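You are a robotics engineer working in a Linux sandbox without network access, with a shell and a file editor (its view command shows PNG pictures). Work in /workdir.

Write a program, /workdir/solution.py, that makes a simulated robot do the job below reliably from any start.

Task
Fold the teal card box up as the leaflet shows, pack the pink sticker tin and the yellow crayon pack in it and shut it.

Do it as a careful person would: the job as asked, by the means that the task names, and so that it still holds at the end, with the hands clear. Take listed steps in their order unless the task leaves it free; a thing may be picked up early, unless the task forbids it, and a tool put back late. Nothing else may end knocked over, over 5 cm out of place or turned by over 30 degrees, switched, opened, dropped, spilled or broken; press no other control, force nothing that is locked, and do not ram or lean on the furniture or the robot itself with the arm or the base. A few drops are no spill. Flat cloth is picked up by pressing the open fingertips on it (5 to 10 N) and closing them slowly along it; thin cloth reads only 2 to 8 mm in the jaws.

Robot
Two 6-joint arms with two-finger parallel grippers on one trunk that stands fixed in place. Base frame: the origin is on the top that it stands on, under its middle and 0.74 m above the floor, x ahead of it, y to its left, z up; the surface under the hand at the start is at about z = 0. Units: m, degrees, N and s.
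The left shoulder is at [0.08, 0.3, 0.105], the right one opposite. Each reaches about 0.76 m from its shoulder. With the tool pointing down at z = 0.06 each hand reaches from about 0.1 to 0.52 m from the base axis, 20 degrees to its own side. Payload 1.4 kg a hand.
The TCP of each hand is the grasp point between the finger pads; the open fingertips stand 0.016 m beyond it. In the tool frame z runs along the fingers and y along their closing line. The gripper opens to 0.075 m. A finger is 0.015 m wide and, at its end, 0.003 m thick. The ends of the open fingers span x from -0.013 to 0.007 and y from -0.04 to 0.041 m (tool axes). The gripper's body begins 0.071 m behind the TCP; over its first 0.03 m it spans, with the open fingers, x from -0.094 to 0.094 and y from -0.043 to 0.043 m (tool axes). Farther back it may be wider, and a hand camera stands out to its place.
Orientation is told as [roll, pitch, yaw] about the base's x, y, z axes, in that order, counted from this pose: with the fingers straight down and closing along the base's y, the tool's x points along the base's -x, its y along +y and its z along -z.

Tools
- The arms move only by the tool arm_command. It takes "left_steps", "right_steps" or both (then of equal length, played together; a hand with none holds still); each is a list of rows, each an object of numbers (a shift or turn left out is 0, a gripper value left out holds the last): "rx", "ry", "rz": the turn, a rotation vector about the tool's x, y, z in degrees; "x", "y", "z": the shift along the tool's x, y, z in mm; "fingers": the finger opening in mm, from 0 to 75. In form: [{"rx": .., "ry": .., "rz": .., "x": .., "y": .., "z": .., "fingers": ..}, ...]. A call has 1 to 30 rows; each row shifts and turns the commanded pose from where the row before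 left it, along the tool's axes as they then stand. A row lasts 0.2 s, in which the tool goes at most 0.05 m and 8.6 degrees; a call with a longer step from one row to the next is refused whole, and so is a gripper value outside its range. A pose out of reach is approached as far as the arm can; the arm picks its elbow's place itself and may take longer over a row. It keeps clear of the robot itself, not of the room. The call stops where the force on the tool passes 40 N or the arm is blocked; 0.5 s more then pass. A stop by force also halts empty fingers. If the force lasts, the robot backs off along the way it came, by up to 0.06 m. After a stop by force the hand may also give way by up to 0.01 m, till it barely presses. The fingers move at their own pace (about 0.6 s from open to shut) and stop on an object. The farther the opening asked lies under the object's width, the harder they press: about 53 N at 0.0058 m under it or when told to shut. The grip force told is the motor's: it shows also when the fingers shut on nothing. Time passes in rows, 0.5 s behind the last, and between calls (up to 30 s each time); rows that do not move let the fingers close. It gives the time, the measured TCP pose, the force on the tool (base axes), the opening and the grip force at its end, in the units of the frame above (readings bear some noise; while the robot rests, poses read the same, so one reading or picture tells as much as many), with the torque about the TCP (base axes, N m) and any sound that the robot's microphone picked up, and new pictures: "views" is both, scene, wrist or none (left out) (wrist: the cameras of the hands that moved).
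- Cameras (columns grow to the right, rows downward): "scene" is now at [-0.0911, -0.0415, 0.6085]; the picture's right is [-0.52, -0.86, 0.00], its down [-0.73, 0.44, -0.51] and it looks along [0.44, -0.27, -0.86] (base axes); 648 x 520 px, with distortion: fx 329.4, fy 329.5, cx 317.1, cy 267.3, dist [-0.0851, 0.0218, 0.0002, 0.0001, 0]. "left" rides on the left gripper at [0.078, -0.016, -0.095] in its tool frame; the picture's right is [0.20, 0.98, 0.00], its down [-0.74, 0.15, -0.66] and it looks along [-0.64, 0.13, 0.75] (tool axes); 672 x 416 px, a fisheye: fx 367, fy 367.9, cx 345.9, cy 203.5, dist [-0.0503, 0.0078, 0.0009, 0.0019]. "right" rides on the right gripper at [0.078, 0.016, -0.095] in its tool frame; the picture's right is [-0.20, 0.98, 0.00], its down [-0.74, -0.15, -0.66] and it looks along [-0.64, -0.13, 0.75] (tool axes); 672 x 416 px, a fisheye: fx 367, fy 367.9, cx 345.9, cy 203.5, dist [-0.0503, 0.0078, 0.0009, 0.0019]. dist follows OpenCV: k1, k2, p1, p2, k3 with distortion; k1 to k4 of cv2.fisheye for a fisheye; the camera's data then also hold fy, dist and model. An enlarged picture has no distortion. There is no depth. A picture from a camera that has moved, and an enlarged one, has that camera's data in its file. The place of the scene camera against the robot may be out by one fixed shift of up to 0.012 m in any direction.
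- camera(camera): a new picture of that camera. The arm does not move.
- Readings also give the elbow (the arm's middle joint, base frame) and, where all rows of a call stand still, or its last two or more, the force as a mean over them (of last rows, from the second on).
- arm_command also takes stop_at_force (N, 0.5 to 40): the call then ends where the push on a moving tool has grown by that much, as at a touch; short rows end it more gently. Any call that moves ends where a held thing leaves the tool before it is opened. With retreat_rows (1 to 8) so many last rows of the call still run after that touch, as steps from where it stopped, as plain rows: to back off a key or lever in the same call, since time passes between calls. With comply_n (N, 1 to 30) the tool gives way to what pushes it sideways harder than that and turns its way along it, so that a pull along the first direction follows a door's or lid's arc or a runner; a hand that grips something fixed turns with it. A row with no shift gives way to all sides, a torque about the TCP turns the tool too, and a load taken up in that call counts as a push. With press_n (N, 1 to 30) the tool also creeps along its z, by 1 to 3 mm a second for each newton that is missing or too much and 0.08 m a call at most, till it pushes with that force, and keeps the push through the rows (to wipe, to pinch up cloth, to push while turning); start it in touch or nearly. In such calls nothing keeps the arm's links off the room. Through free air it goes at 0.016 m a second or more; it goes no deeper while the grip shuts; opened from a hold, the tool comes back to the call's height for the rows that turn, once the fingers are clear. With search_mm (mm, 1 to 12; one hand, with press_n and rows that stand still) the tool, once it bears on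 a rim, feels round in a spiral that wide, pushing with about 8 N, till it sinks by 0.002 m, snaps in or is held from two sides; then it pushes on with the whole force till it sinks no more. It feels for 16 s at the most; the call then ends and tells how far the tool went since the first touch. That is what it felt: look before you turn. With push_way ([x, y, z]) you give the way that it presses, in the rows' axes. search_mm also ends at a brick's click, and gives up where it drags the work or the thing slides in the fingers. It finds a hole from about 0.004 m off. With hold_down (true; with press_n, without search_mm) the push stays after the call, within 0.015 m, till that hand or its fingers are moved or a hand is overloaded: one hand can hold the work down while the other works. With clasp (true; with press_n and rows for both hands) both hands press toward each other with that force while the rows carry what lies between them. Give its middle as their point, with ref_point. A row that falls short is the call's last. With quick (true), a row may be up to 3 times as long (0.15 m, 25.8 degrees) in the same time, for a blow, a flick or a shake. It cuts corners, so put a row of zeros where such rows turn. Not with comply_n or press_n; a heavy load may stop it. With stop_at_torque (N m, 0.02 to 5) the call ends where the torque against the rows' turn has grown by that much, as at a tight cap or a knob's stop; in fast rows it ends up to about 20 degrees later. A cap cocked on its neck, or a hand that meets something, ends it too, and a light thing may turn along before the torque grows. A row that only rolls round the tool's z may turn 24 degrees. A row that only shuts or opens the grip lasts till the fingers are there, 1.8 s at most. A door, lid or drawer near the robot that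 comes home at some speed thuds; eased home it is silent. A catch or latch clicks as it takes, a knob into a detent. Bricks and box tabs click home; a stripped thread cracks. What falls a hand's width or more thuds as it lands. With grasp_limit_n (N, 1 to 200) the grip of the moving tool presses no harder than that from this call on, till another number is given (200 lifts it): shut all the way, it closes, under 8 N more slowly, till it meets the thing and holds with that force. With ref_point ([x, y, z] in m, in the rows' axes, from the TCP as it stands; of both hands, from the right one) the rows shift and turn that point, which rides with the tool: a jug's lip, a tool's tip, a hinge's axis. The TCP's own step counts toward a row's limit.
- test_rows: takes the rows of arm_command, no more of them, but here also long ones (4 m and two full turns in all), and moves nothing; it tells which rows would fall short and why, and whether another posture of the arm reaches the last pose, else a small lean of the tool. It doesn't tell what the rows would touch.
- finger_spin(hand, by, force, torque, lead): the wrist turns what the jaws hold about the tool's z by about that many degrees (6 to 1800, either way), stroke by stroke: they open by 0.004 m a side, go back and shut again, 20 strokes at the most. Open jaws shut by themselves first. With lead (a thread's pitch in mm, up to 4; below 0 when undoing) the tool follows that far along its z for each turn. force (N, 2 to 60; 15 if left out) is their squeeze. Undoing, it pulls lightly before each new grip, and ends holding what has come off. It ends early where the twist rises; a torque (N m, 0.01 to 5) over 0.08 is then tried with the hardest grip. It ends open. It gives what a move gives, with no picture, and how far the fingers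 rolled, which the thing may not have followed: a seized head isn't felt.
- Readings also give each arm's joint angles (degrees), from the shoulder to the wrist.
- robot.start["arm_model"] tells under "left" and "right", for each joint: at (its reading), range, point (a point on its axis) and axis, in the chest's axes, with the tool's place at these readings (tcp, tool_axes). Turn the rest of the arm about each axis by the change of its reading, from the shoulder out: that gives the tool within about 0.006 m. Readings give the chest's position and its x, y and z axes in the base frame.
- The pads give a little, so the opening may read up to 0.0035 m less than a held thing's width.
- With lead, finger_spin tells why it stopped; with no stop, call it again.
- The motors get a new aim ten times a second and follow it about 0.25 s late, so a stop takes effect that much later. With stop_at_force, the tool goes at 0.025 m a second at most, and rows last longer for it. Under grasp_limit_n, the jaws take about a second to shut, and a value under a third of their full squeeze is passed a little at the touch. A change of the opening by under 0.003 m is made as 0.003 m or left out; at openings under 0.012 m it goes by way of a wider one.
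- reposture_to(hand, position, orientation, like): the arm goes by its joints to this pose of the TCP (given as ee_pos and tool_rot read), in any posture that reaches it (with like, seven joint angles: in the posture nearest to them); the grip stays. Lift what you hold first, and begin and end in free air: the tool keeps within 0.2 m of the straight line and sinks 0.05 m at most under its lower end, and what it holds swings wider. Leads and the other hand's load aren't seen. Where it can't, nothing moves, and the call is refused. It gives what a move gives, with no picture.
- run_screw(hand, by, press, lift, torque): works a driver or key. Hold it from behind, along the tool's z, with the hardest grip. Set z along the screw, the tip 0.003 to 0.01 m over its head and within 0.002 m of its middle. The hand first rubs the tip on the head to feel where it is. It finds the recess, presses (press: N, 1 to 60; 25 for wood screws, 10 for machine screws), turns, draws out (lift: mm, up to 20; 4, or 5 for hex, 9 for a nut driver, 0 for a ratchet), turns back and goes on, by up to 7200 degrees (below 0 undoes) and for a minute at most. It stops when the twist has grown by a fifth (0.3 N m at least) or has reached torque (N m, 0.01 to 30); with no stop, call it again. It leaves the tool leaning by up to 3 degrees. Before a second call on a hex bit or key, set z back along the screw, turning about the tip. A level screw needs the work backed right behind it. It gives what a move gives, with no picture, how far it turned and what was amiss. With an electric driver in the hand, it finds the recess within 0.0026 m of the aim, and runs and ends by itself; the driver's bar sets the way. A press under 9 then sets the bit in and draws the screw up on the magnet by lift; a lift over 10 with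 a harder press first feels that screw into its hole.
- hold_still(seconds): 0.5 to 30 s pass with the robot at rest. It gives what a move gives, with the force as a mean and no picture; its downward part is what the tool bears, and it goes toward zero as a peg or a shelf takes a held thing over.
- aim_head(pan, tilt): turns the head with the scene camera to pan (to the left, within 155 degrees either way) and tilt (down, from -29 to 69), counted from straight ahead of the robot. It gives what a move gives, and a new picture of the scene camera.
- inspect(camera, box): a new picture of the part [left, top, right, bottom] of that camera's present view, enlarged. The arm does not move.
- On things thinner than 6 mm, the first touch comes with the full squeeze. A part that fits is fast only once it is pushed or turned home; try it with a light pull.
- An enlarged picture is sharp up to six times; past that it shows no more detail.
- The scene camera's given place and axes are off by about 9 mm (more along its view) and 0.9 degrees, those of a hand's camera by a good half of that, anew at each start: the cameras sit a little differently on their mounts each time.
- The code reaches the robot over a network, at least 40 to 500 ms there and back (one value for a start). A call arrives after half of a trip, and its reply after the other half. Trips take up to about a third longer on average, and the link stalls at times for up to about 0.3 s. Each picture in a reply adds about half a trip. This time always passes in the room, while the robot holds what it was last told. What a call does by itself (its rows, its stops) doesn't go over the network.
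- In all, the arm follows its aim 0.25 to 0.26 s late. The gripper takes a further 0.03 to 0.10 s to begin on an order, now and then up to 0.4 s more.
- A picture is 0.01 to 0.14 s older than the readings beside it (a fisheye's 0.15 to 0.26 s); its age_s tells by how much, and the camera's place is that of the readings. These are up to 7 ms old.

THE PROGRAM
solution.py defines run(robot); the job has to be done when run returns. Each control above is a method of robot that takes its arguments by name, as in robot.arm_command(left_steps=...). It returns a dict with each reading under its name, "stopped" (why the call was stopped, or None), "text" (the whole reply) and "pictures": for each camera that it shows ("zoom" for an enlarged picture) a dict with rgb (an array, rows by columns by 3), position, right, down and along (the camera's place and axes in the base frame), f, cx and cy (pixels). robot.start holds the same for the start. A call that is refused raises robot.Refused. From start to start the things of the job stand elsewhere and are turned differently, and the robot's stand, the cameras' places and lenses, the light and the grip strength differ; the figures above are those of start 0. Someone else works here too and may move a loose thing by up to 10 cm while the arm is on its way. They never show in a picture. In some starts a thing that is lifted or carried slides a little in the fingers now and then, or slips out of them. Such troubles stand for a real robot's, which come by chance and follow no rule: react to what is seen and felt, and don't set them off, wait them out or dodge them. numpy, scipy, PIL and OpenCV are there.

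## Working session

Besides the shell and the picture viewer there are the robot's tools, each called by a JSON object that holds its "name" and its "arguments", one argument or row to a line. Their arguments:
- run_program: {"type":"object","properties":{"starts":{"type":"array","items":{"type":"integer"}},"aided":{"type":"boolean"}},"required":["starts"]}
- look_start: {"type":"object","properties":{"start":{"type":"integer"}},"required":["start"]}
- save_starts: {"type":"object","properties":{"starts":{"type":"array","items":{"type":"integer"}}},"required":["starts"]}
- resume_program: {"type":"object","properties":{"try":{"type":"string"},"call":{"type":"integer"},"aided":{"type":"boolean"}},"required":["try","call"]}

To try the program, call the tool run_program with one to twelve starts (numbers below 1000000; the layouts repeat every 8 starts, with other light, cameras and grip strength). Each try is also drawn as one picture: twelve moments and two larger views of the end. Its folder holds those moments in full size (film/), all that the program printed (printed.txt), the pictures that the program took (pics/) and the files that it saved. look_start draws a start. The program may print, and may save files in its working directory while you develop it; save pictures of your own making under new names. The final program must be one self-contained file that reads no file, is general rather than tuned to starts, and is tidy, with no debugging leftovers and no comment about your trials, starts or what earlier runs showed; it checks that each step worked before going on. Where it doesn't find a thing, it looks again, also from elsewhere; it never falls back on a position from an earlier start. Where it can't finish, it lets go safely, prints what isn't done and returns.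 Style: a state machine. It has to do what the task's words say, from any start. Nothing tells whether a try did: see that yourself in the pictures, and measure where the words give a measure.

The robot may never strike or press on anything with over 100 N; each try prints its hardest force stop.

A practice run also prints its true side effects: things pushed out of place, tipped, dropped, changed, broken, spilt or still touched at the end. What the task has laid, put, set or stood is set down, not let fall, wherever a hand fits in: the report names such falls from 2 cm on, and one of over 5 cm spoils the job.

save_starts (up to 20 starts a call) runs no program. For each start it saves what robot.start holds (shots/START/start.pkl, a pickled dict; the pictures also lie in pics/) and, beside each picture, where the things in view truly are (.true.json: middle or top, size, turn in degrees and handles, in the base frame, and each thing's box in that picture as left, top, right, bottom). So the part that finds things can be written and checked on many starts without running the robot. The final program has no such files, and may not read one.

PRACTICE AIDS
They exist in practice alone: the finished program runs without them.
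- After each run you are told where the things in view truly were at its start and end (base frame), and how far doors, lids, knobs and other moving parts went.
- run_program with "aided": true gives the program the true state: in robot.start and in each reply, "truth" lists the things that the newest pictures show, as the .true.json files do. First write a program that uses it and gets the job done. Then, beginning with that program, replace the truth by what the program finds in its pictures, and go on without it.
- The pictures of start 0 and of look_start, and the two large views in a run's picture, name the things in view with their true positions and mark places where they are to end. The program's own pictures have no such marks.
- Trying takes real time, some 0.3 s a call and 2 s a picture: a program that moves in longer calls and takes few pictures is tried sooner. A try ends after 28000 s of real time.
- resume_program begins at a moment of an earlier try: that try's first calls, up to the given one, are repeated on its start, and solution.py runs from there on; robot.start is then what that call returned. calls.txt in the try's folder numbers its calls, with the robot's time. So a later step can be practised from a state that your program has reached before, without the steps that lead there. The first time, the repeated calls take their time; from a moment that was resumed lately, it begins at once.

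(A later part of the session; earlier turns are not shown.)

```bash
cd /workdir; cat src/f_job.py
```

```text
# ---------------------------------------------------------------- the job

SURE, LIKELY = 0.85, 0.7
MOST_TRIES, MOST_HITCHES = 8, 40
BOX_ROOM = 18.0


class Bench:
    """The two arms at work on the box, with what is known of it and of the things around it."""

    def __init__(self, rig):
        self.rig, self.eyes = rig, Eyes(rig)
        self.box, self.leaflet, self.table, self.items, self.packed = None, None, None, {}, {}
        self.working, self.hoped, self.wary, self.loose = None, None, [], CREASES
        self.moves, self.tries = 0, collections.Counter()

    @property
    def around(self):
        blocks = [(self.leaflet @ SHEET @ shift(0, 40, 150), np.array([213.0, 43, 152])),
                  (self.leaflet @ shift(0, 50, 125), np.array([213.0, 50, 125])),
                  (self.table @ shift(TABLE[0] + 100), np.array([100.0, 2000, 2000])),
                  (self.table @ shift(0, TABLE[1] + 100), np.array([2000.0, 100, 2000]))]
        return Room(blocks + [(place @ shift(z=ITEMS[name][2] / 2), ITEMS[name] / 2) for name, place in self.items.items()],
                    self.rig.offsets)

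    def room(self):
        return self.around.including(self.box.blocks())

    def survey(self):
        """Find the blank, the leaflet and the table, which stands in a corner of the room, before an arm moves."""
        views = [self.eyes.scene(pan) for pan in (None, 70, -40, 0)]
        for view in views:
            fit = find_blank(view)
            if fit.share > 0.75 and fit.count > 120:
                error = inverse(view.pose) @ fit.pose
                break
        else:
            raise Hitch("the blank is not in view")
        for view in views:
            view.pose = view.pose @ error
        self.box, self.leaflet = fit.box, next((place for view in views if (place := find_leaflet(view, fit.box)) is not None), None)
        if self.leaflet is None:
            raise Hitch("the leaflet is not in view")
        self.table = find_table(views, self.box, self.leaflet)
        for name, view in itertools.product(ITEMS, views):
            if (seen := find_item(view, name)) and seen[1] < 2 * CLEARLY:
                self.items[name] = seen[0]

    def parking(self, arm, sights, other=None):
        """A folded posture near the arm's present one that leaves the head its view of the sights, and the other arm its room."""
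        options, eye = parkings(arm.hand), self.eyes.whole.pose[:3, 3]
        aside = np.linalg.norm(cross(balls(arm.hand, options, WIDE)[:, :, None] - eye, unit(sights - eye)), axis=-1)
        hidden = (aside < BALL_RADII[:, None] + 8).any(1).mean(1)
        clear = [self.room().including(self.wary, cover).clearance(arm.hand, options, WIDE) for cover in ([None] if other is None else other)]
        return options[(150 * hidden + 0.1 * np.abs(options - arm.joints())[:, :3].max(1) + 0.3 * np.maximum(20 - PARKINGS[:, 0], 0)
                        - 2 * np.minimum(np.min(clear, 0), 35)).argmin()]

    def make_way(self, arm, poses):
        """Turn the other arm away if it is near where this one is going."""
        other, room = arm.other(), self.room()
        covers = room.covers(arm.hand, joints_for(arm.hand, poses), WIDE)
        if arms_apart(covers, room.covers(other.hand, other.joints(), other.gap())[0]).min() < 20:
            other.travel(self.parking(other, 1000 * UP[None], covers), room)

    def park(self, *arms, sights=None):
        """Take the arms out of the head's view of the box, above all of its raised parts."""
        if sights is None:
            wanted = np.isin(RIM_PANEL, [NAMES.index(name) for name in raised(self.box)])
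            points = on_panels(panel_frames(self.box), RIM_PANEL, np.c_[RIM_POINT, 0 * RIM_PANEL])
            sights = np.vstack([points[::12], points[wanted][::4]])
        self.eyes.forget()
        for arm in arms or sorted(self.rig.arms.values(), key=lambda arm: arm is self.working):
            arm.travel(self.parking(arm, sights), self.room(), wary=self.wary)

    def lookouts(self, arm, spots, count, room_needed):
        """Joint angles, unlike each other, from which the hand's camera looks at one of these spots."""
        poses = np.array([shift(*spot) @ spin("z", turn) @ spin("x", lean) @ spin("y", tilt) @ shift(-100, 0, 125) @ DOWN
                          for spot in spots for turn in range(0, 360, 20) for lean in (-18, 0, 18) for tilt in (-10, 12, 30)])
        joints, other = joints_for(arm.hand, poses), arm.other()
        room = self.room().including([], self.around.covers(other.hand, other.joints(), other.gap())[0])
        joints = joints[room.joint_room(arm.hand, joints) > 5]
        clear = room.clearance(arm.hand, joints, WIDE) if len(joints) else np.zeros(0)
        joints, chosen = joints[clear > room_needed], []
        while len(chosen) < min(count, len(joints)):
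            away = [np.linalg.norm((joints - taken) * [1, 1, 1, 1, 1, 0.4], axis=-1) for taken in chosen]
            chosen.append(joints[np.min(away, 0).argmax() if away else np.linalg.norm(joints - np.median(joints, 0), axis=-1).argmin()])
        return chosen

    def calibrate(self):
        """Show the flat blank to all three cameras, and so find their mounts' errors and those of the arms' readings."""
        self.park()
        self.eyes.scene(0)
        rough, view = self.box.place, self.eyes.close_up(self.corners())
        fit, shots = Fit(view, place_box(view, self.box, (120, 120, 30)), 30, (1.0, 12)), []
        if fit.share < 0.75:
            raise Hitch("the blank is not where it was seen")
        self.box, head_pose, put_right = fit.box, fit.pose, HOME
        for hand, arm in self.rig.arms.items():
            views = []
            for joints in self.lookouts(arm, carry(self.box.place, [(0, v, 0) for v in (-60, 50, 160)]), 5, 40):
                arm.travel(joints, self.room(), WIDE)
                views.append(self.eyes.wrist(arm))
                fit = max((Fit(views[-1], self.box.changed(shift(dx, dy) @ put_right @ self.box.place), camera=(2.5, 20), reaches=FAR)
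                           for dx in (-25, 0, 25) for dy in (-25, 0, 25)), key=Fit.merit)
                if fit.share < 0.85: P("shot", hand, joints, fit.count, round(fit.share, 2))
                if fit.count > 60 and fit.share > 0.75:
                    shots.append((hand, arm.joints() - arm.offsets, self.box.place @ inverse(fit.box.place) @ fit.pose))
                    put_right = self.eyes.solve(shots)
            if sum(shot[0] == hand for shot in shots) < 3:
                raise Hitch(f"the {hand} hand's camera does not see the blank")
            self.eyes.set_mount(hand, views)
            self.park(arm)
        put_right = self.eyes.solve(shots)
        self.eyes.head_error = self.eyes.head_error @ inverse(view.pose) @ put_right @ head_pose
        self.box = self.box.changed(put_right @ self.box.place)
        self.leaflet, self.table = (self.box.place @ inverse(rough) @ place for place in (self.leaflet, self.table))
        leaflet = find_leaflet(self.eyes.scene(), self.box)
        self.eyes.leaflet = self.leaflet = self.leaflet if leaflet is None else leaflet
        if Rim(self.eyes.close_up(self.corners()), self.box).share(within=4)[1] < LIKELY:
            raise Hitch("the blank has been moved meanwhile")

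    def views_of(self, spot, count):
        """Pictures by the hands' cameras, the nearer hand's first, of a spot that the head can't see well."""
        for arm in sorted(self.rig.arms.values(), key=lambda arm: np.linalg.norm(spot - FOOT[arm.hand])):
            for joints in self.lookouts(arm, [spot], count, 20):
                arm.travel(joints, self.room(), WIDE)
                yield self.eyes.wrist(arm)
            self.park(arm)

    def locate(self, name):
        """Find where a thing lies now: with the head, then from close by wherever it was glimpsed or last seen, then all over."""
        def spots():
            yield from (place[:3, 3] for place in glimpses[:1] + known)
            yield from carry(self.table, [(u, v, 0) for u in (-190, 30) for v in range(-500, 501, 250)])

        def shown_by(view):
            seen = find_item(view, name)
            P("   locate", name, seen and (unplanar(seen[0]), round(seen[1], 1)), TRUTH[name]["centre"], TRUTH[name]["yaw"])
            if seen:
                glimpses.insert(0, seen[0])
            return seen and seen[1] < CLEARLY

        glimpses, known = [], [self.items[name]] if name in self.items else []
        found = shown_by(self.eyes.scene())
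        for spot in () if found else spots():
            if np.hypot(*spot[:2]) < 700 and (found := any(map(shown_by, self.views_of(spot, 2)))):
                break
        self.park()
        if not found:
            raise Hitch(f"the {name} is not in view")
        self.items[name] = glimpses[0]
        return glimpses[0]

    def corners(self, box=None):
        return np.vstack(list((box or self.box).corners().values()))

    def register(self, arm, needed=True):
        """Check the box by the hand's camera, which shows more than the head's."""
        seen = self.eyes.register(arm, self.box, self.loose, needed)
        if any(abs(seen.folds[name] - self.box.folds[name]) > 12 for name in CREASES):
            self.box, self.hoped = seen, None
            raise Hitch("a panel stands otherwise than it seemed")

    def sighting(self, guesses, moved):
        """The best fit to the head's view that one of these guesses leads to."""
        self.box = guesses[0]
        self.park()
        view = self.eyes.close_up(np.vstack([self.corners(guess) for guess in guesses]))
        place = max((Fit(view, guess, 15) for guess in guesses), key=Fit.merit).box.place
        LOOKS.append((self.rig.calls, guesses, moved, self.loose, place))
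        return max((follow(view, guess.changed(place), moved, self.loose, 15) for guess in guesses[:1 + bool(moved)]), key=Fit.merit)

    def look(self):
        """Find the box's place and folds anew, whether the last stroke has worked or not; search if it is not as guessed."""
        def wider_views():
            yield self.eyes.scene()
            if fit.share < LIKELY:
                yield from self.views_of(fit.box.place[:3, 3], 1)

        guesses = [self.box] if self.hoped is None else [self.hoped, self.box]
        moved = [name for name in CREASES if guesses[0].folds[name] != self.box.folds[name]]
        shapes = [{name: guess.folds[name] for name in moved} for guess in guesses] + LID_SWING * (self.loose != CREASES)
        fit = self.sighting(guesses, moved)
        for view in wider_views() if fit.share < SURE else ():
            P("   unsure", fit.count, round(fit.share, 2))
            fit = max(fit, self.sighting([seek_box(view, fit.box, shapes)], moved), key=Fit.merit)
            if fit.share >= SURE:
                break
        self.box, self.hoped, self.wary = fit.box, None, []
        compare(self.box, "look %d %.2f" % (fit.count, fit.share))
        if fit.share < LIKELY:
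            raise Hitch("the box is not made out")

    def perform(self, stroke, hoped):
        """Do a stroke where the box lies, then look at the result; hoped: the box as it should be then."""
        score, hand, way, holds = stroke.best(self.box.place, self.around, WORKABLE)
        settings = stroke.settings[way or 0]
        P("--", type(stroke).__name__, getattr(stroke, "name", ""), round(score, 1), hand, settings if np.ndim(settings[0] if settings is not None else 0) < 1 else "", *[carry(inverse(self.box.place) @ hold, [0, 0, TIP])[:2] for hold in holds or ()], "call", self.rig.calls)
        if hand is None:
            raise Hitch("no hand can reach")
        arm = self.rig.arms[hand]
        self.make_way(arm, stroke.key_poses(self.box.place)[way])
        self.working, self.hoped = arm, hoped
        swing = LID_SWING if hoped.folds["lid"] != self.box.folds["lid"] else [{}]
        self.wary = [block for folds in swing for block in self.box.changed(hoped.place, folds).blocks()]
        stroke.do(self, arm, settings, holds)
        if holds:
            stroke.holds[-1].leave(arm.other())
        self.look()

    def let_go(self):
        """Set down what is carried, ease the hands off, open them and draw them back, the helping one last."""
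        arms = sorted((arm for arm in self.rig.arms.values() if arm.engaged or arm.loaded), key=lambda arm: arm is not self.working)
        for arm in arms:
            for _ in range(4):
                if arm.loaded and arm.gap() > 30 and arm.pose()[2, 3] > 20:
                    with contextlib.suppress(Hitch):
                        arm.stay(20, press_n=3)
            with contextlib.suppress(Hitch):
                arm.move([arm.pose()])
            with contextlib.suppress(Hitch):
                arm.stay(3, None if arm.gap() < 1 else min(arm.gap() + 25, WIDE), grasp_limit_n=200)
            arm.loaded = False
        for arm in arms:
            with contextlib.suppress(Hitch):
                arm.back_off(np.clip(125 - arm.pose()[2, 3], 45, 80))
        for arm in arms * 2:
            if arm.pose()[2, 3] < 110:
                with contextlib.suppress(Hitch):
                    arm.rise(125 - arm.pose()[2, 3])

    def room_for_box(self, places):
        """At each of these places, the card's least distances from each thing around it and from the table's edges."""
        card = np.vstack([np.linspace(a, b, int(np.linalg.norm(b - a) / 30) + 2)[1:]
                          for corners in self.box.changed(HOME).corners().values() for a, b in zip(corners, np.roll(corners, 1, 0))])
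        card, around = card[np.unique(np.round(card / 15), axis=0, return_index=True)[1]], self.around
        return np.array([np.r_[around.distances(points).min(0), self.on_table(points).min() + 40] for points in (carry(place, card) for place in places)])

    def on_table(self, points):
        """How far within the table's edges the points lie."""
        return (TABLE - np.abs(carry(inverse(self.table), points)[..., :2])).min(-1)

    def better_place(self, strokes):
        """A stroke that moves the box to where the hands can do these strokes better, or None."""
        def score(place, least):
            result = np.inf
            for stroke in strokes:
                result = min(result, stroke.best(place, self.around, least)[0])
                if result <= least:
                    break
            return result

        start = self.box.place
        best, move = score(start, WORKABLE), None
        if best >= GOOD_ENOUGH - 5 * self.moves:
            return None
        walls = [wall for wall in SIDES if 65 < self.box.folds[wall] < 110]
        x, y, yaw = unplanar(start)
        turns = range(-90, 91, 10) if walls else [0]
        goals = [(2 + effort(dx, dy, turn) + 0.02 * max(math.hypot(x + dx - 260, y + dy) - 120, 0), planar(x + dx, y + dy, yaw + turn))
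                 for dx, dy, turn in itertools.product(range(-160, 161, 20), range(-300, 301, 30), turns)
                 if 140 < x + dx < 440 and abs(y + dy) < 380]
        need = np.minimum(BOX_ROOM, self.room_for_box([start])[0] - 1)
        for cost, goal in sorted(itertools.compress(goals, self.room_for_box([goal for _, goal in goals]).min(1) > BOX_ROOM), key=lambda goal: goal[0]):
            if best + cost > 17:
                break
            value = min(score(goal, best + cost), 17.0)
            if value > best + cost and (self.room_for_box(glide(start, goal, 12)) >= need).all():
                stroke = Carry(self.box, goal, walls) if walls else Drag(self.box, goal)
                if stroke.best(start, self.around, 0.0)[1]:
                    best, move = value - cost, stroke
        P("MOVE", move and unplanar(move.goal), round(best, 1))
        return move or (self.better_place(strokes[-1:]) if len(strokes) > 1 else None)

    def better_spot(self, name, aside, zone):
        """A stroke that slides a thing to where a hand can take it, that far aside from the middle and out of the zone; or None."""
        def drawback(way):
            poses = np.array([shift(*way + 20 * UP) @ lying @ grip for _, grip in grips_across()[:6]])
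            clear = max(room.clearance(hand, joints_for(hand, poses), WIDE, True).max() for hand in HANDS)
            return (0.05 * max(aside - abs(lying[1, 3] + way[1]), 0) + min(2 * max(22 - clear, 0), 30) + 0.005 * np.linalg.norm(way)
                    + 3 * max(32 - zone.distance(outline + way).min(), 0))

        lying, room = self.items[name], self.room()
        room = Room([block for block in room.blocks if np.abs(block[0] - lying)[:2, 3].max() > 1], self.rig.offsets)
        obstacles = room.including(self.box.blocks(flat_too=True))
        outline = carry(lying, ITEMS[name] * [(u, v, 0) for u in np.linspace(-0.5, 0.5, 5) for v in (-0.5, 0, 0.5)])
        need, now = np.minimum(obstacles.distances(outline).min(0) - 2, 12), drawback(np.zeros(3))
        ways = [np.array([dx, dy, 0.0]) for dx in range(-240, 301, 30) for dy in range(-300, 301, 30)] if now > 2 else []
        ways = [way for way in ways if self.on_table(outline + way).min() > 25 and obstacles.distance(outline + way).min() > 30
                and (obstacles.distances(outline + np.linspace(0 * way, way, 16)[:, None]).min((0, 1)) >= need).all()]
        for cost, index in sorted((drawback(way), index) for index, way in enumerate(ways))[:60]:
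            stroke = Slide(self.box, name, lying, ways[index])
            if cost < now - 1.5 and stroke.best(self.box.place, self.around, 0.0)[1]:
                P("SLIDE", name, unplanar(lying), ways[index], round(now, 1), round(cost, 1))
                return stroke
        return None

    def rearrange(self, name, aside=0, places=()):
        """Slide a thing to a better spot if it needs one, or is in the way of the box at these places; tells whether it did."""
        zone = Room([block for place in places for block in self.box.changed(place).blocks(flat_too=True)], None)
        stroke = self.better_spot(name, aside, zone) if self.tries[Slide, name] < MOST_TRIES else None
        if stroke:
            stroke.vary(self.tries[Slide, name] // 2)
            self.tries[Slide, name] += 1
            self.perform(stroke, self.box)
            self.locate(name)
        return bool(stroke)

    def clear_way(self, stroke):
        """Slide a thing out of the box's way to a place where the stroke can be done; tells whether it did."""
        items, self.items = self.items, {}
        move = self.better_place([stroke])
        self.items = items
        return move and any(self.rearrange(name, places=glide(self.box.place, move.goal, 5)) for name in items)

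    def work(self, stroke, folds, then=()):
        """Do the stroke, which is to leave these folds; but move the box instead if it, or those after it, need that."""
        key = type(stroke), stroke.name
        stroke.vary(self.tries[key])
        move = self.better_place([*then, stroke]) if self.moves < 4 else None
        if not move and not stroke.best(self.box.place, self.around, -2.0)[1] and self.clear_way(stroke):
            return
        self.moves = self.moves + 1 if move else 0
        if move:
            move.vary(self.moves - 1)
            self.perform(move, self.box.changed(move.goal))
        elif self.tries[key] < MOST_TRIES:
            self.tries[key] += 1
            self.perform(stroke, self.box.changed(folds=folds))
        else:
            raise Stuck(f"the {stroke.name} has withstood {MOST_TRIES} tries")


def effort(dx, dy, turn):
    return math.hypot(dx, dy) * 0.02 + abs(turn) * 0.04


class Job(Bench):
    """The state machine: each state does one stroke, looks at the result, and names the next state."""

    def __init__(self, rig):
        super().__init__(rig)
        self.steps = [self.get_ready, self.make_room, self.fold_sides, self.turn_ears, self.raise_front_wall, self.roll_inner_wall,
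                      self.crease_lid_parts, self.raise_back_wall, self.pack, self.shut]

    def run(self, state):
        step, hitches = state, 0
        while state:
            step = state if state in self.steps else step
            try:
                state = state(step) if state == self.recover else state()
            except Exception as trouble:
                print(f"{state.__name__}: {trouble}")
                P("HITCH", state.__name__, trouble if isinstance(trouble, (Hitch, Stuck)) else traceback.format_exc())
                state, hitches = self.recover, hitches + 1
                if isinstance(trouble, Stuck) or hitches > MOST_HITCHES:
                    return self.give_up(step)
        print("The box is folded, packed and shut.")

    def recover(self, step):
        self.let_go()
        if step != self.get_ready:
            self.look()
        return step

    def give_up(self, step):
        self.let_go()
        print("Not done:", ", ".join(state.__name__.replace("_", " ") for state in self.steps[self.steps.index(step):]))

    def get_ready(self):
        self.survey()
        self.calibrate()
        for name in ITEMS:
            self.locate(name)
        return self.make_room

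    def make_room(self):
        return self.make_room if any(self.rearrange(name, 360) for name in reversed(ITEMS)) else self.fold_sides

    def first_short(self, names, angle, stroke, slack):
        """The first of these creases that is short of the angle; one that the stroke has worked twice has some slack."""
        return next((name for name in names if self.box.folds[name] < angle - slack * (self.tries[stroke, name] > 1)), None)

    def edge_is_up(self, name):
        """Whether a pad can hook under the panel's edge; a low edge will do when lifting it again has not helped."""
        return self.box.edge_height(name) > (8 if self.tries[LiftEdge, name] > 2 + self.tries[FoldOver, name] else 12.5)

    def lay_over(self, name, places, shape, force, spots, folds, touched=()):
        """Lift a flat panel's edge, or fold over a panel whose edge is up."""
        if self.edge_is_up(name):
            self.work(FoldOver(self.box, name, places, shape, force, spots, touched), folds)
        else:
            lifted = {name: max(self.box.folds[name] + 5, 15)}
            self.work(LiftEdge(self.box, name, places), lifted,
                      [FoldOver(self.box.changed(folds=lifted), name, places, shape, force, spots, touched)])

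    def fold_sides(self):
        name = self.first_short(SIDES, 81, FoldOver, 3)
        if name is None:
            return self.turn_ears
        way = 1 if name == SIDES[0] else -1
        spots = [(-way * u, v, cost) for u in (0, 50) for v, cost in ((-170, 10), (-110, 6), (-60, 0), (60, 0), (110, 6), (170, 10))]
        ears = family(name)[1:]
        self.lay_over(name, (-30, -15, 0, 15, 30), {name: [168]}, 24, spots, {name: 86} | dict.fromkeys(ears, -35), ears)
        return self.fold_sides

    def turn_ears(self):
        name = self.first_short(EARS[:2], 83, TurnEar, 8) or self.first_short(EARS[2:], 76, TurnEar, 4)
        if name is None:
            return self.raise_front_wall
        lifted = self.edge_is_up("inner wall")
        if name in EARS[2:] and not lifted:
            self.work(LiftEdge(self.box, "inner wall", (-40, -20, 0, 20, 40)), {"inner wall": 15})
            return self.turn_ears
        spots = [(u, v, cost) for u in (-50, 0, 50)
                 for v, cost in ((-170, 3), (-110, 1), (-40, 0), (40, 0), (110, 1), (170, 3), (240, 4))[int(lifted):]]
        pinch, rest = (20, 84) if name in EARS[2:] else (4, 89)
        self.work(TurnEar(self.box, name, pinch, spots), {name: rest})
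        return self.turn_ears

    def raise_front_wall(self):
        if self.box.folds["front wall"] > 30:
            return self.roll_inner_wall
        spots = [(u, v, cost) for u in (-45, -20, 0, 20, 45) for v, cost in ((20, 0), (40, 0), (55, 1))]
        self.lay_over("inner wall", (-20, 0, 20), dict(zip(FRONT, ([35, 88], [10, 9], [22, 21]))), 0, spots, dict(zip(FRONT, (43, 1, 12))))
        return self.raise_front_wall

    def roll_inner_wall(self):
        if self.box.folds["front wall"] > 84 and sum(self.box.folds[name] for name in FRONT) > 255:
            locked = FRONT + SIDES + EARS[2:]
            self.box, self.loose = self.box.changed(folds=dict.fromkeys(locked, 90)), [name for name in CREASES if name not in locked]
            return self.crease_lid_parts
        self.work(RollInnerWall(self.box), dict.fromkeys(FRONT + SIDES + EARS[2:], 90))
        return self.roll_inner_wall

    def crease_lid_parts(self):
        name = self.first_short(LID_PARTS[:2], 84, FoldOver, 3) or self.first_short(LID_PARTS[2:], 45, FoldOver, 5)
        if name is None:
            return self.raise_back_wall
        way = {"right lid wing": 1, "left lid wing": -1, "lid flap": 0}[name]
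        if way:
            places = [-way * x for x in (5, 18, 30)]
            spots = [(-way * u, v, cost) for u in (0, 35, 60) for v, cost in ((180, 1), (220, 0), (260, 0))]
        else:
            places = (-30, 0, 30)
            spots = [(u, v, abs(u) * 0.02 + cost) for u in (-45, 0, 45) for v, cost in ((175, 1), (190, 0), (205, 1))]
        far, force = (168, 10) if way else (128, 0)
        self.lay_over(name, places, {name: [far]}, force, spots, {name: sprung(far)})
        return self.crease_lid_parts

    def raise_back_wall(self):
        if self.box.folds["back wall"] > 30:
            return self.pack
        if sum(self.box.folds[name] for name in HINGES) < 30:
            self.work(LiftLid(self.box), {"back wall": 19, "lid": 22})
        else:
            self.work(PushLid(self.box), {"back wall": 35, "lid": 19})
        return self.raise_back_wall

    def pack(self):
        name = next((name for name in ITEMS if name not in self.packed), None)
        if name is None:
            return self.shut
        inside = inverse(self.box.place) @ self.locate(name)
        corners = carry(inside, ITEMS[name] * [(u, v, 0) for u in (-0.5, 0.5) for v in (-0.5, 0.5)])
        if (np.abs(corners[:, :2]) < [92, 82]).all():
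            self.packed[name] = inside
            del self.items[name]
        elif not self.rearrange(name):
            self.work(Pack(self.box, name, self.items[name], self.free_places(name)), {})
        return self.pack

    def free_places(self, name):
        """Places on the box's floor for a thing, with their costs: beside the other one, failing that on top of it."""
        places = [(0, shift(x, 3, CARD) @ spin("z", 90)) for x in (-37, 37)] + [(3, shift(0, y, CARD)) for y in (-31, 37)]
        for other, place in self.packed.items():
            taken = Room([(place, ITEMS[other] * [0.5, 0.5, 1])], None)
            rim = (ITEMS[name] + [6, 18, 0]) * [(u, v, 0) for u in np.linspace(-0.5, 0.5, 9) for v in np.linspace(-0.5, 0.5, 5)]
            places = ([(cost, goal) for cost, goal in places if taken.distance(carry(goal, rim)).min() > 0]
                      or [(0, shift(z=CARD + ITEMS[other][2]) @ place)])
        return places

    def shut(self):
        wall, lid = (self.box.folds[name] for name in HINGES)
        if wall > 84 and wall + lid > 177:
            return None
        if wall > 80 and lid > 71:
            self.work(PressLid(self.box, min(3 * self.tries[PressLid, "lid"], 9)), {"back wall": 89, "lid": 91, "lid flap": 88})
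        else:
            self.work(TuckFlap(self.box, min(3 * self.tries[TuckFlap, "lid"], 6)), {"back wall": 88, "lid": 77, "lid flap": 96})
        return self.shut


def run(robot):
    job = Job(Rig(robot))
    job.run(job.get_ready)
```

```bash
cd /workdir; cat src/e_strokes.py
```

```text
# ---------------------------------------------------------------- the strokes

def sprung(angle):
    """Where a crease comes to rest after it was bent this far."""
    return 0.58 * (angle - 15.5)


class LiftEdge(Stroke):
    """Pinch a flat panel between its edge and a fingertip behind its crease, and roll it up a little."""
    DIP, PUSH = -3.0, 22

    def __init__(self, box, name, places):
        self.name, self.behind = name, 4.0 if name == "inner wall" else 66 - EDGE[name]
        self.crease = box.changed(HOME).crease(name)
        super().__init__(box, [(abs(x - np.mean(places)) * 0.04 + abs(tilt) * 0.4 + (45 - roll) * 0.4,
                                [self.pose(x, tilt, flip, lean) for lean in (self.DIP, roll)], (x, tilt, flip, roll))
                               for x in places for tilt in (0, -10, 10) for flip in FLIPS for roll in (45, 33)], WIDE, family(name))

    def pose(self, x, tilt, flip, lean):
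        return fingertip(self.crease @ shift(x, -self.behind, CARD / 2) @ spin("x", lean) @ spin("y", tilt), flip, WIDE / 2)

    def level(self, arm, axis):
        """Lean the pressed hand until its load has just passed to the finger on the card, the other still by the table."""
        def lean(angle):
            pivot = shift(*carry(arm.aim(), [0, 0, TIP]))
            arm.play([pivot @ twist(np.r_[axis * angle, 0, 0, 0]) @ inverse(pivot) @ arm.aim()] * 3, press_n=self.PUSH)

        def on_card():
            return arm.torque() @ axis < -0.25

        for step, wanted in (-1.5, False), (1.0, True):
            for _ in range(9):
                if on_card() == wanted:
                    break
                lean(step)

    def do(self, job, arm, settings, holds):
        x, tilt, flip, roll = settings
        landing, pivot = job.box.place @ self.pose(x, tilt, flip, self.DIP), job.box.place @ self.crease
        arm.travel(shift(z=35) @ landing, job.room(), WIDE)
        job.register(arm)
        arm.move([shift(z=20) @ landing, shift(z=5) @ landing])
        arm.stay(7, press_n=self.PUSH)
        self.level(arm, pivot[:3, 0])
        arm.stay(4, 0, press_n=self.PUSH, grasp_limit_n=14)
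        show(arm, "pinch", job.box.place @ self.crease)
        pivot[:3, 3] = carry(arm.aim(), [0, -flip * arm.gap() / 2, TIP])
        angles = np.arange(4, roll - self.DIP + 1, 4)
        arm.play([pivot @ shift(0, -min((angle / 12) ** 2, 11), np.interp(angle, [0, 14, 36], [0, 2, 0])) @ spin("x", angle)
                  @ inverse(pivot) @ arm.aim() for angle in angles], list(arm.gap() - np.where(angles > 25, 8.5, 5)))
        show(arm, "roll", job.box.place @ self.crease)
        arm.stay(2, WIDE, grasp_limit_n=200)
        arm.rise(35)


class FoldOver(Stroke):
    """Hook a pad under a panel's raised edge and lay the panel over, farther than it is to stay, since it springs back.

    shape: for the panel and those that rise with it, the creases' angles at a few stations of the stroke.
    """

    def __init__(self, box, name, places, shape, force, spots, touched=()):
        self.name, self.home, self.depth, self.force = name, box.changed(HOME), EDGE[name], force
        self.root = self.home.changed(folds=dict.fromkeys(shape, 0)).frames()[name]
        stations = np.array([[box.folds[panel], *angles] for panel, angles in shape.items()])
        self.angles = np.linspace(stations[:, 0].sum(), stations[:, -1].sum(), 21)
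        folds = [{panel: np.interp(angle, stations.sum(0), row) for panel, row in zip(shape, stations)} for angle in self.angles]
        self.frames = [inverse(self.root) @ self.home.changed(folds=fold).frames()[name] for fold in folds]
        self.under = min(13.0, carry(self.frames[0], [0, self.depth, 0])[2])
        ways = [(abs(x - np.mean(places)) * 0.03 + abs(tilt) * 0.2 + (30 + lean) * 0.45,
                 [self.pose(x, lean, tilt, flip, i) for i in range(0, 21, 5)], (x, lean, tilt, flip))
                for x in places for lean in (-30, -22, -15) for tilt in (-25, -12, 0, 12, 25) for flip in FLIPS]
        super().__init__(box, ways, 36.0, (*shape, *touched), [Press(spots)], folds[15])

    def pad(self, x, lean, i, bite=0.0):
        """Where the outer fingertip is aimed at the stroke's i-th step.

        The edge sticks to the pad, so the hand has to take it over the top of its arc: it aims a little high, and in by bite.
        """
        angle = self.angles[i]
        aim = bite * np.array([0, -np.interp(angle, [90, 130], [1, 0]), np.interp(angle + -lean, [40, 70, 100, 120], [0, 0.4, 0.4, 0])])
        if angle < 90 + lean:
            return carry(self.frames[i], [x, self.depth, -CARD / 2]) + carry(spin("x", lean), aim - self.under * UP)
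        return carry(self.frames[i], [x, self.depth - 13, -CARD / 2]) + carry(spin("x", lean), aim)

    def pose(self, x, lean, tilt, flip, i, bite=0.0):
        lean = np.interp(self.angles[i], [85, 155], [lean, min(lean / 2, -8)])
        return fingertip(self.root @ shift(*self.pad(x, lean, i, bite)) @ spin("x", lean) @ spin("y", tilt), flip, -18.0)

    def do(self, job, arm, settings, holds):
        place, root = job.box.place, job.box.place @ self.root
        start, down = place @ self.pose(*settings, 0, -4), -(root @ spin("x", settings[1]))[:3, 2]
        arm.travel(shift(z=20) @ shift(*-15 * down) @ start, job.room(), self.gap)
        self.holds[0].take(job, arm.other(), holds[0])
        job.register(arm)
        arm.move([shift(*-back * down) @ start for back in (20, 7)])
        arm.stay(6, press_n=3, push=down)
        show(arm, "landed", root)
        sunk = np.clip((arm.pose() - start)[:3, 3] @ down, -9, 9) - np.clip(-arm.force() @ down / 2.2 - 1, 0, 2.5)
        P("   error", round((arm.pose() - start)[:3, 3] @ down, 1), round(sunk, 1))
        place = shift(*sunk * down) @ place
        arm.move([place @ self.pose(*settings, 0, bite) for bite in (-4, 0, 4, 8, 8)])
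        show(arm, "hooked", root)
        arm.move([place @ self.pose(*settings, i, 8) for i in range(1, 21)])
        show(arm, "over", root)
        if self.force:
            arm.stay(10, press_n=self.force)
            show(arm, "press", root)
        arm.move([place @ self.pose(*settings, i) for i in range(20, 0, -1) if self.angles[i] > 50])
        arm.rise(35)


class RollInnerWall(Stroke):
    """Lead the inner wall over the ears with one finger while the other backs the front wall, and squeeze it home.

    The front wall is kept short of upright: past that it would lever the ears in under the inner wall.
    """
    name = "inner wall"
    # The three creases' angles, the inner fingertip's distance from the last of them, and the hand's lean.
    FREE = ((58, 2, 14, 32, 20), (76, 3, 15, 41, 20), (91, 8, 18, 46, 20), (92, 18, 25, 46, 20), (93, 30, 33, 46, 20),
            (93, 40, 44, 47, 20), (92, 45, 53, 48, 18))
    BACKED = ((90, 50, 62, 49, 14), (90, 54, 70, 49, 9), (90, 58, 80, 48, 4), (90, 64, 88, 46, 0))

    def __init__(self, box):
        self.home = box.changed(HOME)
        ways = [(abs(x) * 0.05 + abs(tilt) * 0.2, [self.path(x, tilt, flip)[i][0] for i in (0, 2, 5, 8, 11)], (x, tilt, flip))
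                for x in (-45, -20, 0, 20, 45) for tilt in (-24, -12, 0, 12, 24) for flip in FLIPS]
        super().__init__(box, ways, 50.0, (*FRONT, "left front ear", "right front ear"), [Clamp(box), Seat()],
                         dict(zip(FRONT, (90, 40, 40))))

    def path(self, x, tilt, flip):
        """The hand's poses and openings."""
        stations = [(carry(self.home.frames()["inner wall"], [0, 34, -42]), 20, 40)]
        for station in self.FREE + self.BACKED:
            *angles, reach, lean = station
            if station in self.FREE:
                angles[1:] = np.maximum(angles[1:], [self.home.folds[name] for name in FRONT[1:]])
            tip = carry(self.home.changed(folds=dict(zip(FRONT, angles))).frames()["inner wall"], [0, reach, -CARD / 2])
            tip[1] -= np.interp(sum(angles), [120, 190], [3, 0])
            wall, closing = self.home.changed(folds={"front wall": angles[0]}).frames()["front wall"], spin("x", lean)[:3, 1]
            gap = (carry(inverse(wall), tip)[2] + CARD / 2) / (closing @ wall[:3, 2]) if station in self.BACKED else WIDE
            stations.append((tip, lean, gap))
        return [(fingertip(shift(x, *tip[1:]) @ spin("x", lean) @ spin("y", tilt), flip, -gap / 2), gap) for tip, lean, gap in stations]

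    def do(self, job, arm, settings, holds):
        path = [(job.box.place @ pose, gap) for pose, gap in self.path(*settings)]
        arm.travel(shift(z=35) @ path[0][0], job.room(), path[0][1])
        self.holds[0].take(job, arm.other(), holds[0])
        job.register(arm)
        arm.move([shift(z=30) @ path[0][0], path[0][0]])
        poses, gaps = [], []
        for (a, gap_a), (b, gap_b) in zip(path, path[1:]):
            steps = between(a, b, 6, 4)
            poses += steps
            gaps += list(np.linspace(gap_a, gap_b, len(steps) + 1)[1:])
        arm.play(poses, gaps)
        show(arm, "down")
        arm.play([shift(*job.box.place[:3, 1] * (5 - path[-1][1] / 2)) @ arm.aim()] * 6, 0, grasp_limit_n=40)
        show(arm, "squeezed")
        clamp, seat, other = *self.holds, arm.other()
        clamp.leave(other)
        job.box, clicks = job.box.changed(folds=dict.fromkeys(FRONT, 90)), job.rig.clicks
        seat.take(job, other, holds[1])
        for _ in range(3):
            seat.push(other, 20)
            if arm.gap() > 12:
                raise Hitch("the inner wall has not gone down")
            arm.stay(2, 0, grasp_limit_n=8)
            for _ in range(2):
                if job.rig.clicks == clicks:
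                    seat.push(other, 30)
            if job.rig.clicks > clicks:
                break
            seat.push(other, 6)
            arm.stay(3, 0, grasp_limit_n=200)
        arm.stay(2, 30, grasp_limit_n=200)
        if job.rig.clicks < clicks + 2:
            seat.push(other, 30)
        arm.back_off(60)


class TurnEar(Stroke):
    """Sweep an ear round with one finger while the other passes outside its side wall, and pinch the two together."""
    RADIUS, ROUND = 37.0, 150.0

    def __init__(self, box, name, pinch, spots):
        self.name, self.pinch = name, pinch
        self.crease = box.changed(HOME, {PANELS[name][0]: 87}).crease(name)
        self.up, self.first = np.sign(self.crease[2, 0]), box.folds[name] - 28
        ways = [(abs(tilt) * 0.2, [self.station(tilt, flip, angle)[0] @ shift(z=-back)
                                   for angle, back in zip(np.linspace(self.first, self.ROUND, 4)[[0, 0, 1, 2, 3]], (30, 0, 0, 0, 0))], (tilt, flip))
                for tilt in (-24, -16, -8, 0, 8, 16, 24) for flip in FLIPS]
        super().__init__(box, ways, 30.0, (name, PANELS[name][0]), [Press(spots, 14)], {name: 90})

    def station(self, tilt, flip, angle, gap=None):
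        """The hand's pose and opening with the ear at that angle."""
        along, inward = carry(spin("x", angle), [0, self.RADIUS, 0])[1:]
        inner = inward - np.interp(angle, [0, 90, 150], [9.5, 4, -1.5])
        inner, outer = (inner, min(inner, np.interp(angle, [120, 150], [-20, -8]))) if gap is None else (gap - CARD / 2, -CARD / 2)
        middle = shift(7 * self.up, along + 8 * math.sin(math.radians(angle)), (inner + outer) / 2)
        return fingertip(self.crease @ middle @ spin("y", 90 * self.up) @ spin("z", 90) @ spin("y", tilt), flip), inner - outer

    def do(self, job, arm, settings, holds):
        stations = [self.station(*settings, angle) for angle in np.arange(self.ROUND, self.first - 8, -8)[::-1]]
        stations += [self.station(*settings, angle, gap) for angle, gap in ((156, 22), (162, self.pinch), (162, self.pinch))]
        poses, gaps = [job.box.place @ pose for pose, _ in stations], [gap for _, gap in stations]
        arm.travel(poses[0] @ shift(z=-40), job.room(), gaps[0])
        self.holds[0].take(job, arm.other(), holds[0])
        arm.move([poses[0]])
        arm.play(poses, gaps, grasp_limit_n=30)
        arm.stay(2)
        show(arm, "round")
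        arm.play(poses[-3:-16:-1], gaps[-3:-16:-1], grasp_limit_n=200)
        show(arm, "back")
        arm.back_off(40)


def lid_stages(box, far, bend):
    """The box as its lid turns that far in all; bend: the lid's own crease at the time when the back wall stands."""
    wall, lid = (box.folds[name] for name in HINGES)
    totals = np.linspace(wall + lid, far, 21)
    walls = np.interp(totals, [wall + lid, 90 + max(bend, lid + 3)], [wall, 90])
    return [box.changed(HOME, dict(zip(HINGES, (wall, total - wall)))) for total, wall in zip(totals, walls)]


def only(box, names):
    return box.blocks(set(PANELS) - set(names))


class LiftLid(Stroke):
    """Lead the lid up by a wing, which pivots between the pads, until a hand has room behind it."""
    FAR, THEN = 72.0, ((62, 12), (52, 22), (42, 33), (32, 43), (22, 53), (22, 42), (22, 32), (21, 24))

    def __init__(self, box):
        self.stages = lid_stages(box, self.FAR, 6) + [box.changed(HOME, dict(zip(HINGES, bent))) for bent in self.THEN]
        ways = [(abs(way[1] - 85) * 0.03 + (40 - way[2]) * 0.08 + way[3] * 0.2, [self.pose(*way, i) for i in range(0, 26, 5)], way)
                for way in itertools.product((1, -1), (70, 85, 105), (0, 10, 20, 30, 40), (0, 8, 16), FLIPS)]
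        spots = [(u, v, cost) for u in (-55, 0, 55) for v, cost in ((-35, 2), (0, 0), (30, 0))]
        super().__init__(box, ways, 10.0, family("back wall"), [Press(spots)], self.stages[20].folds,
                         [only(stage, (*HINGES, "lid flap")) for stage in self.stages[::5]])

    def pose(self, side, along, lean, out, flip, i):
        """The hand comes to lean toward the front as the lid rises, and may lean out from the lid."""
        pivot = carry(self.stages[i].frames()["lid"], [side * 88.5, along, 36])
        part = min(i, 20) / 20
        return fingertip(shift(*pivot) @ spin("x", lean * part - 7 * max(i - 25, 0)) @ spin("y", side * out * part) @ shift(z=-10) @ spin("z", 90), flip)

    def do(self, job, arm, settings, holds):
        path = [job.box.place @ self.pose(*settings, i) for i in range(len(self.stages))]
        arm.travel(path[0] @ shift(z=-45), job.room(), 36)
        self.holds[0].take(job, arm.other(), holds[0])
        job.register(arm)
        arm.move([path[0] @ shift(z=-40), path[0]])
        arm.stay(6, 0, grasp_limit_n=12)
        show(arm, "gripped")
        if arm.gap() > 8:
            raise Hitch("the wing is not between the pads")
        arm.move(path[1:21])
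        show(arm, "up")
        arm.move(path[21:26])
        show(arm, "bent")
        arm.move(path[26:])
        show(arm, "back")
        arm.stay(2, 30, grasp_limit_n=200)
        arm.back_off(45)


class PushLid(Stroke):
    """Push the lid from behind until the back wall stands, while the other hand holds the box.

    The more the lid's own crease is bent already, the nearer to it the hand pushes.
    """

    def __init__(self, box):
        self.stages = lid_stages(box, 90 + max(38, box.folds["lid"] + 6), 35)
        along = np.interp(box.folds["lid"], [27, 50], [110, 30])
        ways = [(abs(way[0]) * 0.02 + abs(way[1] - along) * 0.05 + abs(way[3]) * 0.06 + abs(way[2] - 60) * 0.02, self.key_poses_of(*way), way)
                for way in itertools.product((-45, 0, 45), along + np.array([-14, 0, 14]), (45, 60, 75, 88), (-45, -25, -12, 0, 12, 25, 45), FLIPS)]
        super().__init__(box, ways, 0.0, family("back wall"), [Brace()], self.stages[-1].folds,
                         [only(stage, family("back wall")) for stage in self.stages[::5]])

    def key_poses_of(self, *way):
        return [self.pose(*way, i, 3) for i in range(0, 21, 5)]

    def pose(self, x, along, lean, tilt, flip, i, off=0.0):
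        stage = self.stages[i]
        lean = np.interp(stage.folds["back wall"] + stage.folds["lid"], [70, 136], [lean, 46])
        tip = carry(stage.frames()["lid"], [x, along, -CARD / 2 - 3 - off])
        return fingertip(shift(*tip) @ spin("x", -lean) @ spin("y", tilt), flip)

    def push(self, job, arm, settings, holds):
        arm.travel(job.box.place @ self.pose(*settings, 0, 22), job.room(), 0)
        self.holds[0].take(job, arm.other(), holds[0])
        job.box = job.box.changed(shift(*(arm.other().pose() - holds[0])[:2, 3]) @ job.box.place)
        arm.move([job.box.place @ self.pose(*settings, i) for i in range(21)])
        show(arm, "pushed")

    def do(self, job, arm, settings, holds):
        self.push(job, arm, settings, holds)
        arm.move([job.box.place @ self.pose(*settings, i, off) for i, off in zip(range(18, -1, -3), (0, 0, 2, 5, 10, 16, 22))])


class TuckFlap(PushLid):
    """Push the lid over until its wings have entered; the other hand then takes it over by the flap and pokes that in
    behind the front wall, while the first backs the box."""
    BACK = (0, 86, 44)
    DEPTH, STATIONS = 30.0, ((57, 78), (59, 94), (62, 107), (65, 115), (66, 116), (71, 116), (75, 114))

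    def __init__(self, box, deeper):
        self.over, self.deeper = max(54.0, box.folds["lid"] + 6), deeper
        super().__init__(box)
        first = self.on_flap(self.over, box.folds["lid flap"], 14)
        self.holds += [Poke([first, self.on_flap(*self.STATIONS[-1])])]

    def on_flap(self, lid, flap, off=0.0):
        return carry(self.stages[-1].changed(folds={"lid": lid, "lid flap": flap}).frames()["lid flap"], [0, self.DEPTH, -CARD - off])

    def key_poses_of(self, *way):
        return super().key_poses_of(*way) + [self.on_lid(way, self.over), self.backing(way)]

    def on_lid(self, way, angle, off=0.0):
        pose = self.pose(*way, 20)
        return shift(*np.diff([carry(self.stages[-1].changed(folds={"lid": lid}).frames()["lid"], [0, way[1], -CARD - up])
                               for lid, up in ((self.stages[-1].folds["lid"], 0), (angle, off))], axis=0)[0]) @ pose

    def backing(self, way, behind=0.0, above=0.0):
        return fingertip(shift(*self.BACK) @ shift(0, behind, above) @ spin("x", -55) @ spin("y", np.clip(way[3], -25, 25)), way[4])

    def do(self, job, arm, settings, holds):
        other = arm.other()
        self.push(job, arm, settings, holds)
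        place, poke = job.box.place, holds[1].copy()

        def poking(point):
            poke[:3, 3] = carry(place, point) - TIP * poke[:3, 2]
            return poke.copy()

        self.holds[0].leave(other)
        job.box = self.stages[-1].changed(place, {"lid": self.over})
        other.move([shift(*place[:3, 1] * -45) @ other.aim()])
        arm.move([place @ self.on_lid(settings, self.over)], step=8)
        show(arm, "over")
        other.travel(poking(self.on_flap(self.over, self.box.folds["lid flap"], 22)), job.room(), 0)
        other.move([poking(self.on_flap(self.over + 2, self.box.folds["lid flap"] + 8))], step=8)
        show(other, "taken")
        arm.move([place @ pose for pose in (self.on_lid(settings, self.over, 18), self.backing(settings, 16, 40), self.backing(settings, 16),
                                            self.backing(settings, -3))], step=15)
        show(arm, "backing")
        bias, backing = np.zeros(3), arm.pose()
        for lid, flap in self.STATIONS:
            goal = poking(self.on_flap(max(lid, self.over + 2), flap) + [0, self.deeper - 3, 0])
            other.move([shift(*bias) @ goal], step=6)
            given = place[:3, 1] * ((arm.pose() - backing)[:3, 3] @ place[:3, 1])
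            bias += goal[:3, 3] + given - other.pose()[:3, 3]
            show(other, "poke %d %d given %.1f" % (lid, flap, np.linalg.norm(given)))
        other.move([shift(*given) @ poking(self.on_flap(*self.STATIONS[-1]) + [0, -14, 0])], step=5)
        show(other, "eased")
        other.move([poking(self.on_flap(*self.STATIONS[-1]) + [0, -40, 8])], step=8)
        show(other, "left")
        arm.move([place @ self.backing(settings, 20, 5), place @ self.pose(*settings, 0, 22)])


class PressLid(Stroke):
    """Press the lid down near its front edge until it is level, and leave toward the front, where it can't spring against the hand."""

    def __init__(self, box, deeper):
        spot = carry(box.changed(HOME).frames()["lid"], [0, 132, -CARD / 2])
        level = np.array([0, -49, 60 - deeper])
        self.path = [shift(*way - level) for way in (spot + 25 * UP, spot, level, level + 22 * UP, (0, -105, 100))]
        super().__init__(box, [(cost, self.path @ pose, pose)
                               for cost, pose in holds_at([(x, level[1], abs(x) * 0.05) for x in (-30, 0, 30)], level[2])],
                         0.0, tuple(PANELS))

    def do(self, job, arm, pose, holds):
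        path = list(job.box.place @ self.path @ pose)
        arm.travel(path[0], job.room(), 0)
        arm.move(path[1:3], step=6)
        show(arm, "down")
        arm.move(path[3:], step=12)


def grips_across():
    """Ways to take a flat thing across its width, in its own frame."""
    return [(abs(tilt) * 0.15, fingertip(shift(z=0.16 * abs(tilt)) @ spin("y", tilt), flip))
            for tilt in (0, -12, 12, -24, 24, -36, 36) for flip in FLIPS]


def hover(job, arm, name, pose, gap):
    """Go to a pose over a thing, given in its frame, and make sure that it is still there; gives its place."""
    known = job.items[name]
    arm.travel(known @ pose, job.room(), gap)
    seen = find_item(job.eyes.wrist(arm), name)
    P("   item", seen and (unplanar(seen[0]), seen[1]), unplanar(known), TRUTH[name]["centre"], TRUTH[name]["yaw"])
    if seen is None or seen[1] > CLEARLY:
        raise Hitch(f"the {name} is not under the hand")
    lying = job.items[name] = max((seen[0], seen[0] @ spin("z", 180)), key=lambda place: place[:2, 0] @ known[:2, 0])
    if np.linalg.norm((lying - known)[:2, 3]) > 25 or abs(unplanar(inverse(known) @ lying)[2]) > 15:
        raise Hitch(f"the {name} has been moved")
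    return lying


def drag(arm, start, way, force):
    """Press the shut fingertips on something that lies flat, and slide it; the hand trails its command."""
    arm.move([shift(z=4) @ start])
    arm.stay(6, press_n=force)
    arm.move([shift(*(way + 11 * unit(way))) @ arm.aim()], step=8, press_n=force)
    arm.move([shift(*(25 * UP - 11 * unit(way))) @ arm.aim()], step=8)


class Slide(Stroke):
    """Slide a thing over the table."""

    def __init__(self, box, name, lying, way):
        self.name, self.way = name, way
        stations = np.array([shift(*way * part + 14 * UP) @ lying for part in (0, 0.25, 0.5, 1)])
        super().__init__(box, [(cost, stations @ pose, pose) for cost, pose in holds_at([(0, 0, 0), (0, 12, 3), (0, -12, 3)], ITEMS[name][2])],
                         0.0, ())

    def key_poses(self, place):
        return self.poses

    def do(self, job, arm, pose, holds):
        lying = hover(job, arm, self.name, shift(z=55) @ pose, WIDE)
        arm.move([shift(z=height) @ lying @ pose for height in (55, 50, 45, 40)], 0)
        drag(arm, lying @ pose, self.way, 4)
        job.items[self.name] = shift(*self.way) @ lying


class Pack(Stroke):
    """Take a thing across its width and set it down on the box's floor."""
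    GRIP = 25

    def __init__(self, box, name, lying, goals):
        self.name, self.lying = name, lying
        super().__init__(box, [(cost + extra, [shift(z=height) @ end @ grip for height in (75, 3)], (grip, end))
                               for cost, grip in grips_across() for extra, goal in goals for end in (goal, goal @ spin("z", 180))],
                         64.0, SIDES)

    def key_poses(self, place):
        taken = np.array([[shift(z=height) @ self.lying @ grip for height in (65, 20)] for grip, _ in self.settings])
        return np.concatenate([taken, place @ self.poses], 1)

    def do(self, job, arm, settings, holds):
        grip, end = settings
        lying = self.take(job, arm, grip)
        try:
            self.bring(job, arm, shift(z=85) @ job.box.place @ end @ grip)
            job.register(arm, needed=False)
        except Hitch:
            if self.is_held(arm):
                self.bring(job, arm, shift(z=75) @ lying @ grip)
                self.set_down(job, arm, lying, grip)
            raise
        self.set_down(job, arm, job.box.place @ end, grip)

    def take(self, job, arm, grip):
        lying = hover(job, arm, self.name, shift(z=65) @ grip, WIDE)
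        arm.move([shift(z=height) @ lying @ grip for height in (35, 35, 8)])
        arm.stay(5, press_n=3)
        show(arm, "down", lying)
        if (arm.pose() - lying @ grip)[2, 3] > 9:
            raise Hitch(f"the fingers are not beside the {self.name}")
        arm.play([shift(z=4) @ arm.aim()] * 7, 0, grasp_limit_n=self.GRIP)
        show(arm, "gripped", lying)
        self.check_grip(arm)
        arm.loaded = True
        del job.items[self.name]
        arm.rise(70)
        return lying

    def bring(self, job, arm, pose):
        self.check_grip(arm)
        arm.travel(pose, Room([(frame, half + 25) for frame, half in job.room().blocks], job.rig.offsets))
        self.check_grip(arm)

    def set_down(self, job, arm, place, grip):
        arm.move([shift(z=height) @ place @ grip for height in (75, 75, 14)])
        arm.stay(7, press_n=3)
        show(arm, "set")
        arm.play([shift(z=2) @ arm.aim()] * 2, ITEMS[self.name][1] + 11, grasp_limit_n=200)
        job.items[self.name], arm.loaded = place, False
        arm.rise(80)

    def is_held(self, arm):
        return abs(arm.gap() - ITEMS[self.name][1]) < 8

    def check_grip(self, arm):
        if not self.is_held(arm):
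            raise Hitch(f"the {self.name} is not in the hand")


def glide(start, goal, count):
    """Places of the box on the way from start to goal, both included."""
    x, y, _ = unplanar(start)
    change = np.r_[goal[:2, 3] - start[:2, 3], unplanar(inverse(start) @ goal)[2]]
    return [planar(*(np.r_[x, y, unplanar(start)[2]] + part * change)) for part in np.linspace(0, 1, count)]


class Drag(Stroke):
    """Slide the flat card with fingertips pressed on its base."""

    def __init__(self, box, goal):
        self.goal = goal
        moves = inverse(box.place) @ np.array(glide(box.place, goal, 3))
        super().__init__(box, [(cost, moves @ pose, pose) for cost, pose in holds_at([(0, 0, 0), (0, 55, 0), (55, 0, 1), (55, 55, 1), (0, -50, 1)])],
                         0.0, ())

    def do(self, job, arm, pose, holds):
        start = job.box.place @ pose
        arm.travel(shift(z=30) @ start, job.room(), 0)
        drag(arm, start, (self.goal - job.box.place)[:3, 3], 6)


class Carry(Stroke):
    """Slide and turn the box, held by a wall that stands."""

    def __init__(self, box, goal, walls):
        self.goal = goal
        moves = inverse(box.place) @ np.array(glide(box.place, goal, 5))
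        super().__init__(box, [(cost, [shift(z=35) @ grip, *(moves @ grip), shift(z=35) @ moves[-1] @ grip], grip)
                               for cost, grip in grips_on(box, walls)], 36.0, tuple(PANELS))

    def do(self, job, arm, grip, holds):
        start = job.box.place @ grip
        arm.travel(start @ shift(z=-45), job.room(), self.gap)
        job.register(arm)
        arm.move([start @ shift(z=-40), start])
        arm.stay(3, 0, grasp_limit_n=20)
        show(arm, "gripped")
        if arm.gap() > 8:
            raise Hitch("the wall is not between the pads")
        arm.move([shift(z=1.5) @ place @ grip for place in glide(job.box.place, self.goal, 7)], step=12, turn=4)
        arm.move([shift(*(arm.aim() - arm.pose())[:2, 3]) @ arm.aim()])
        arm.stay(2, self.gap, grasp_limit_n=200)
        arm.back_off(45)
```

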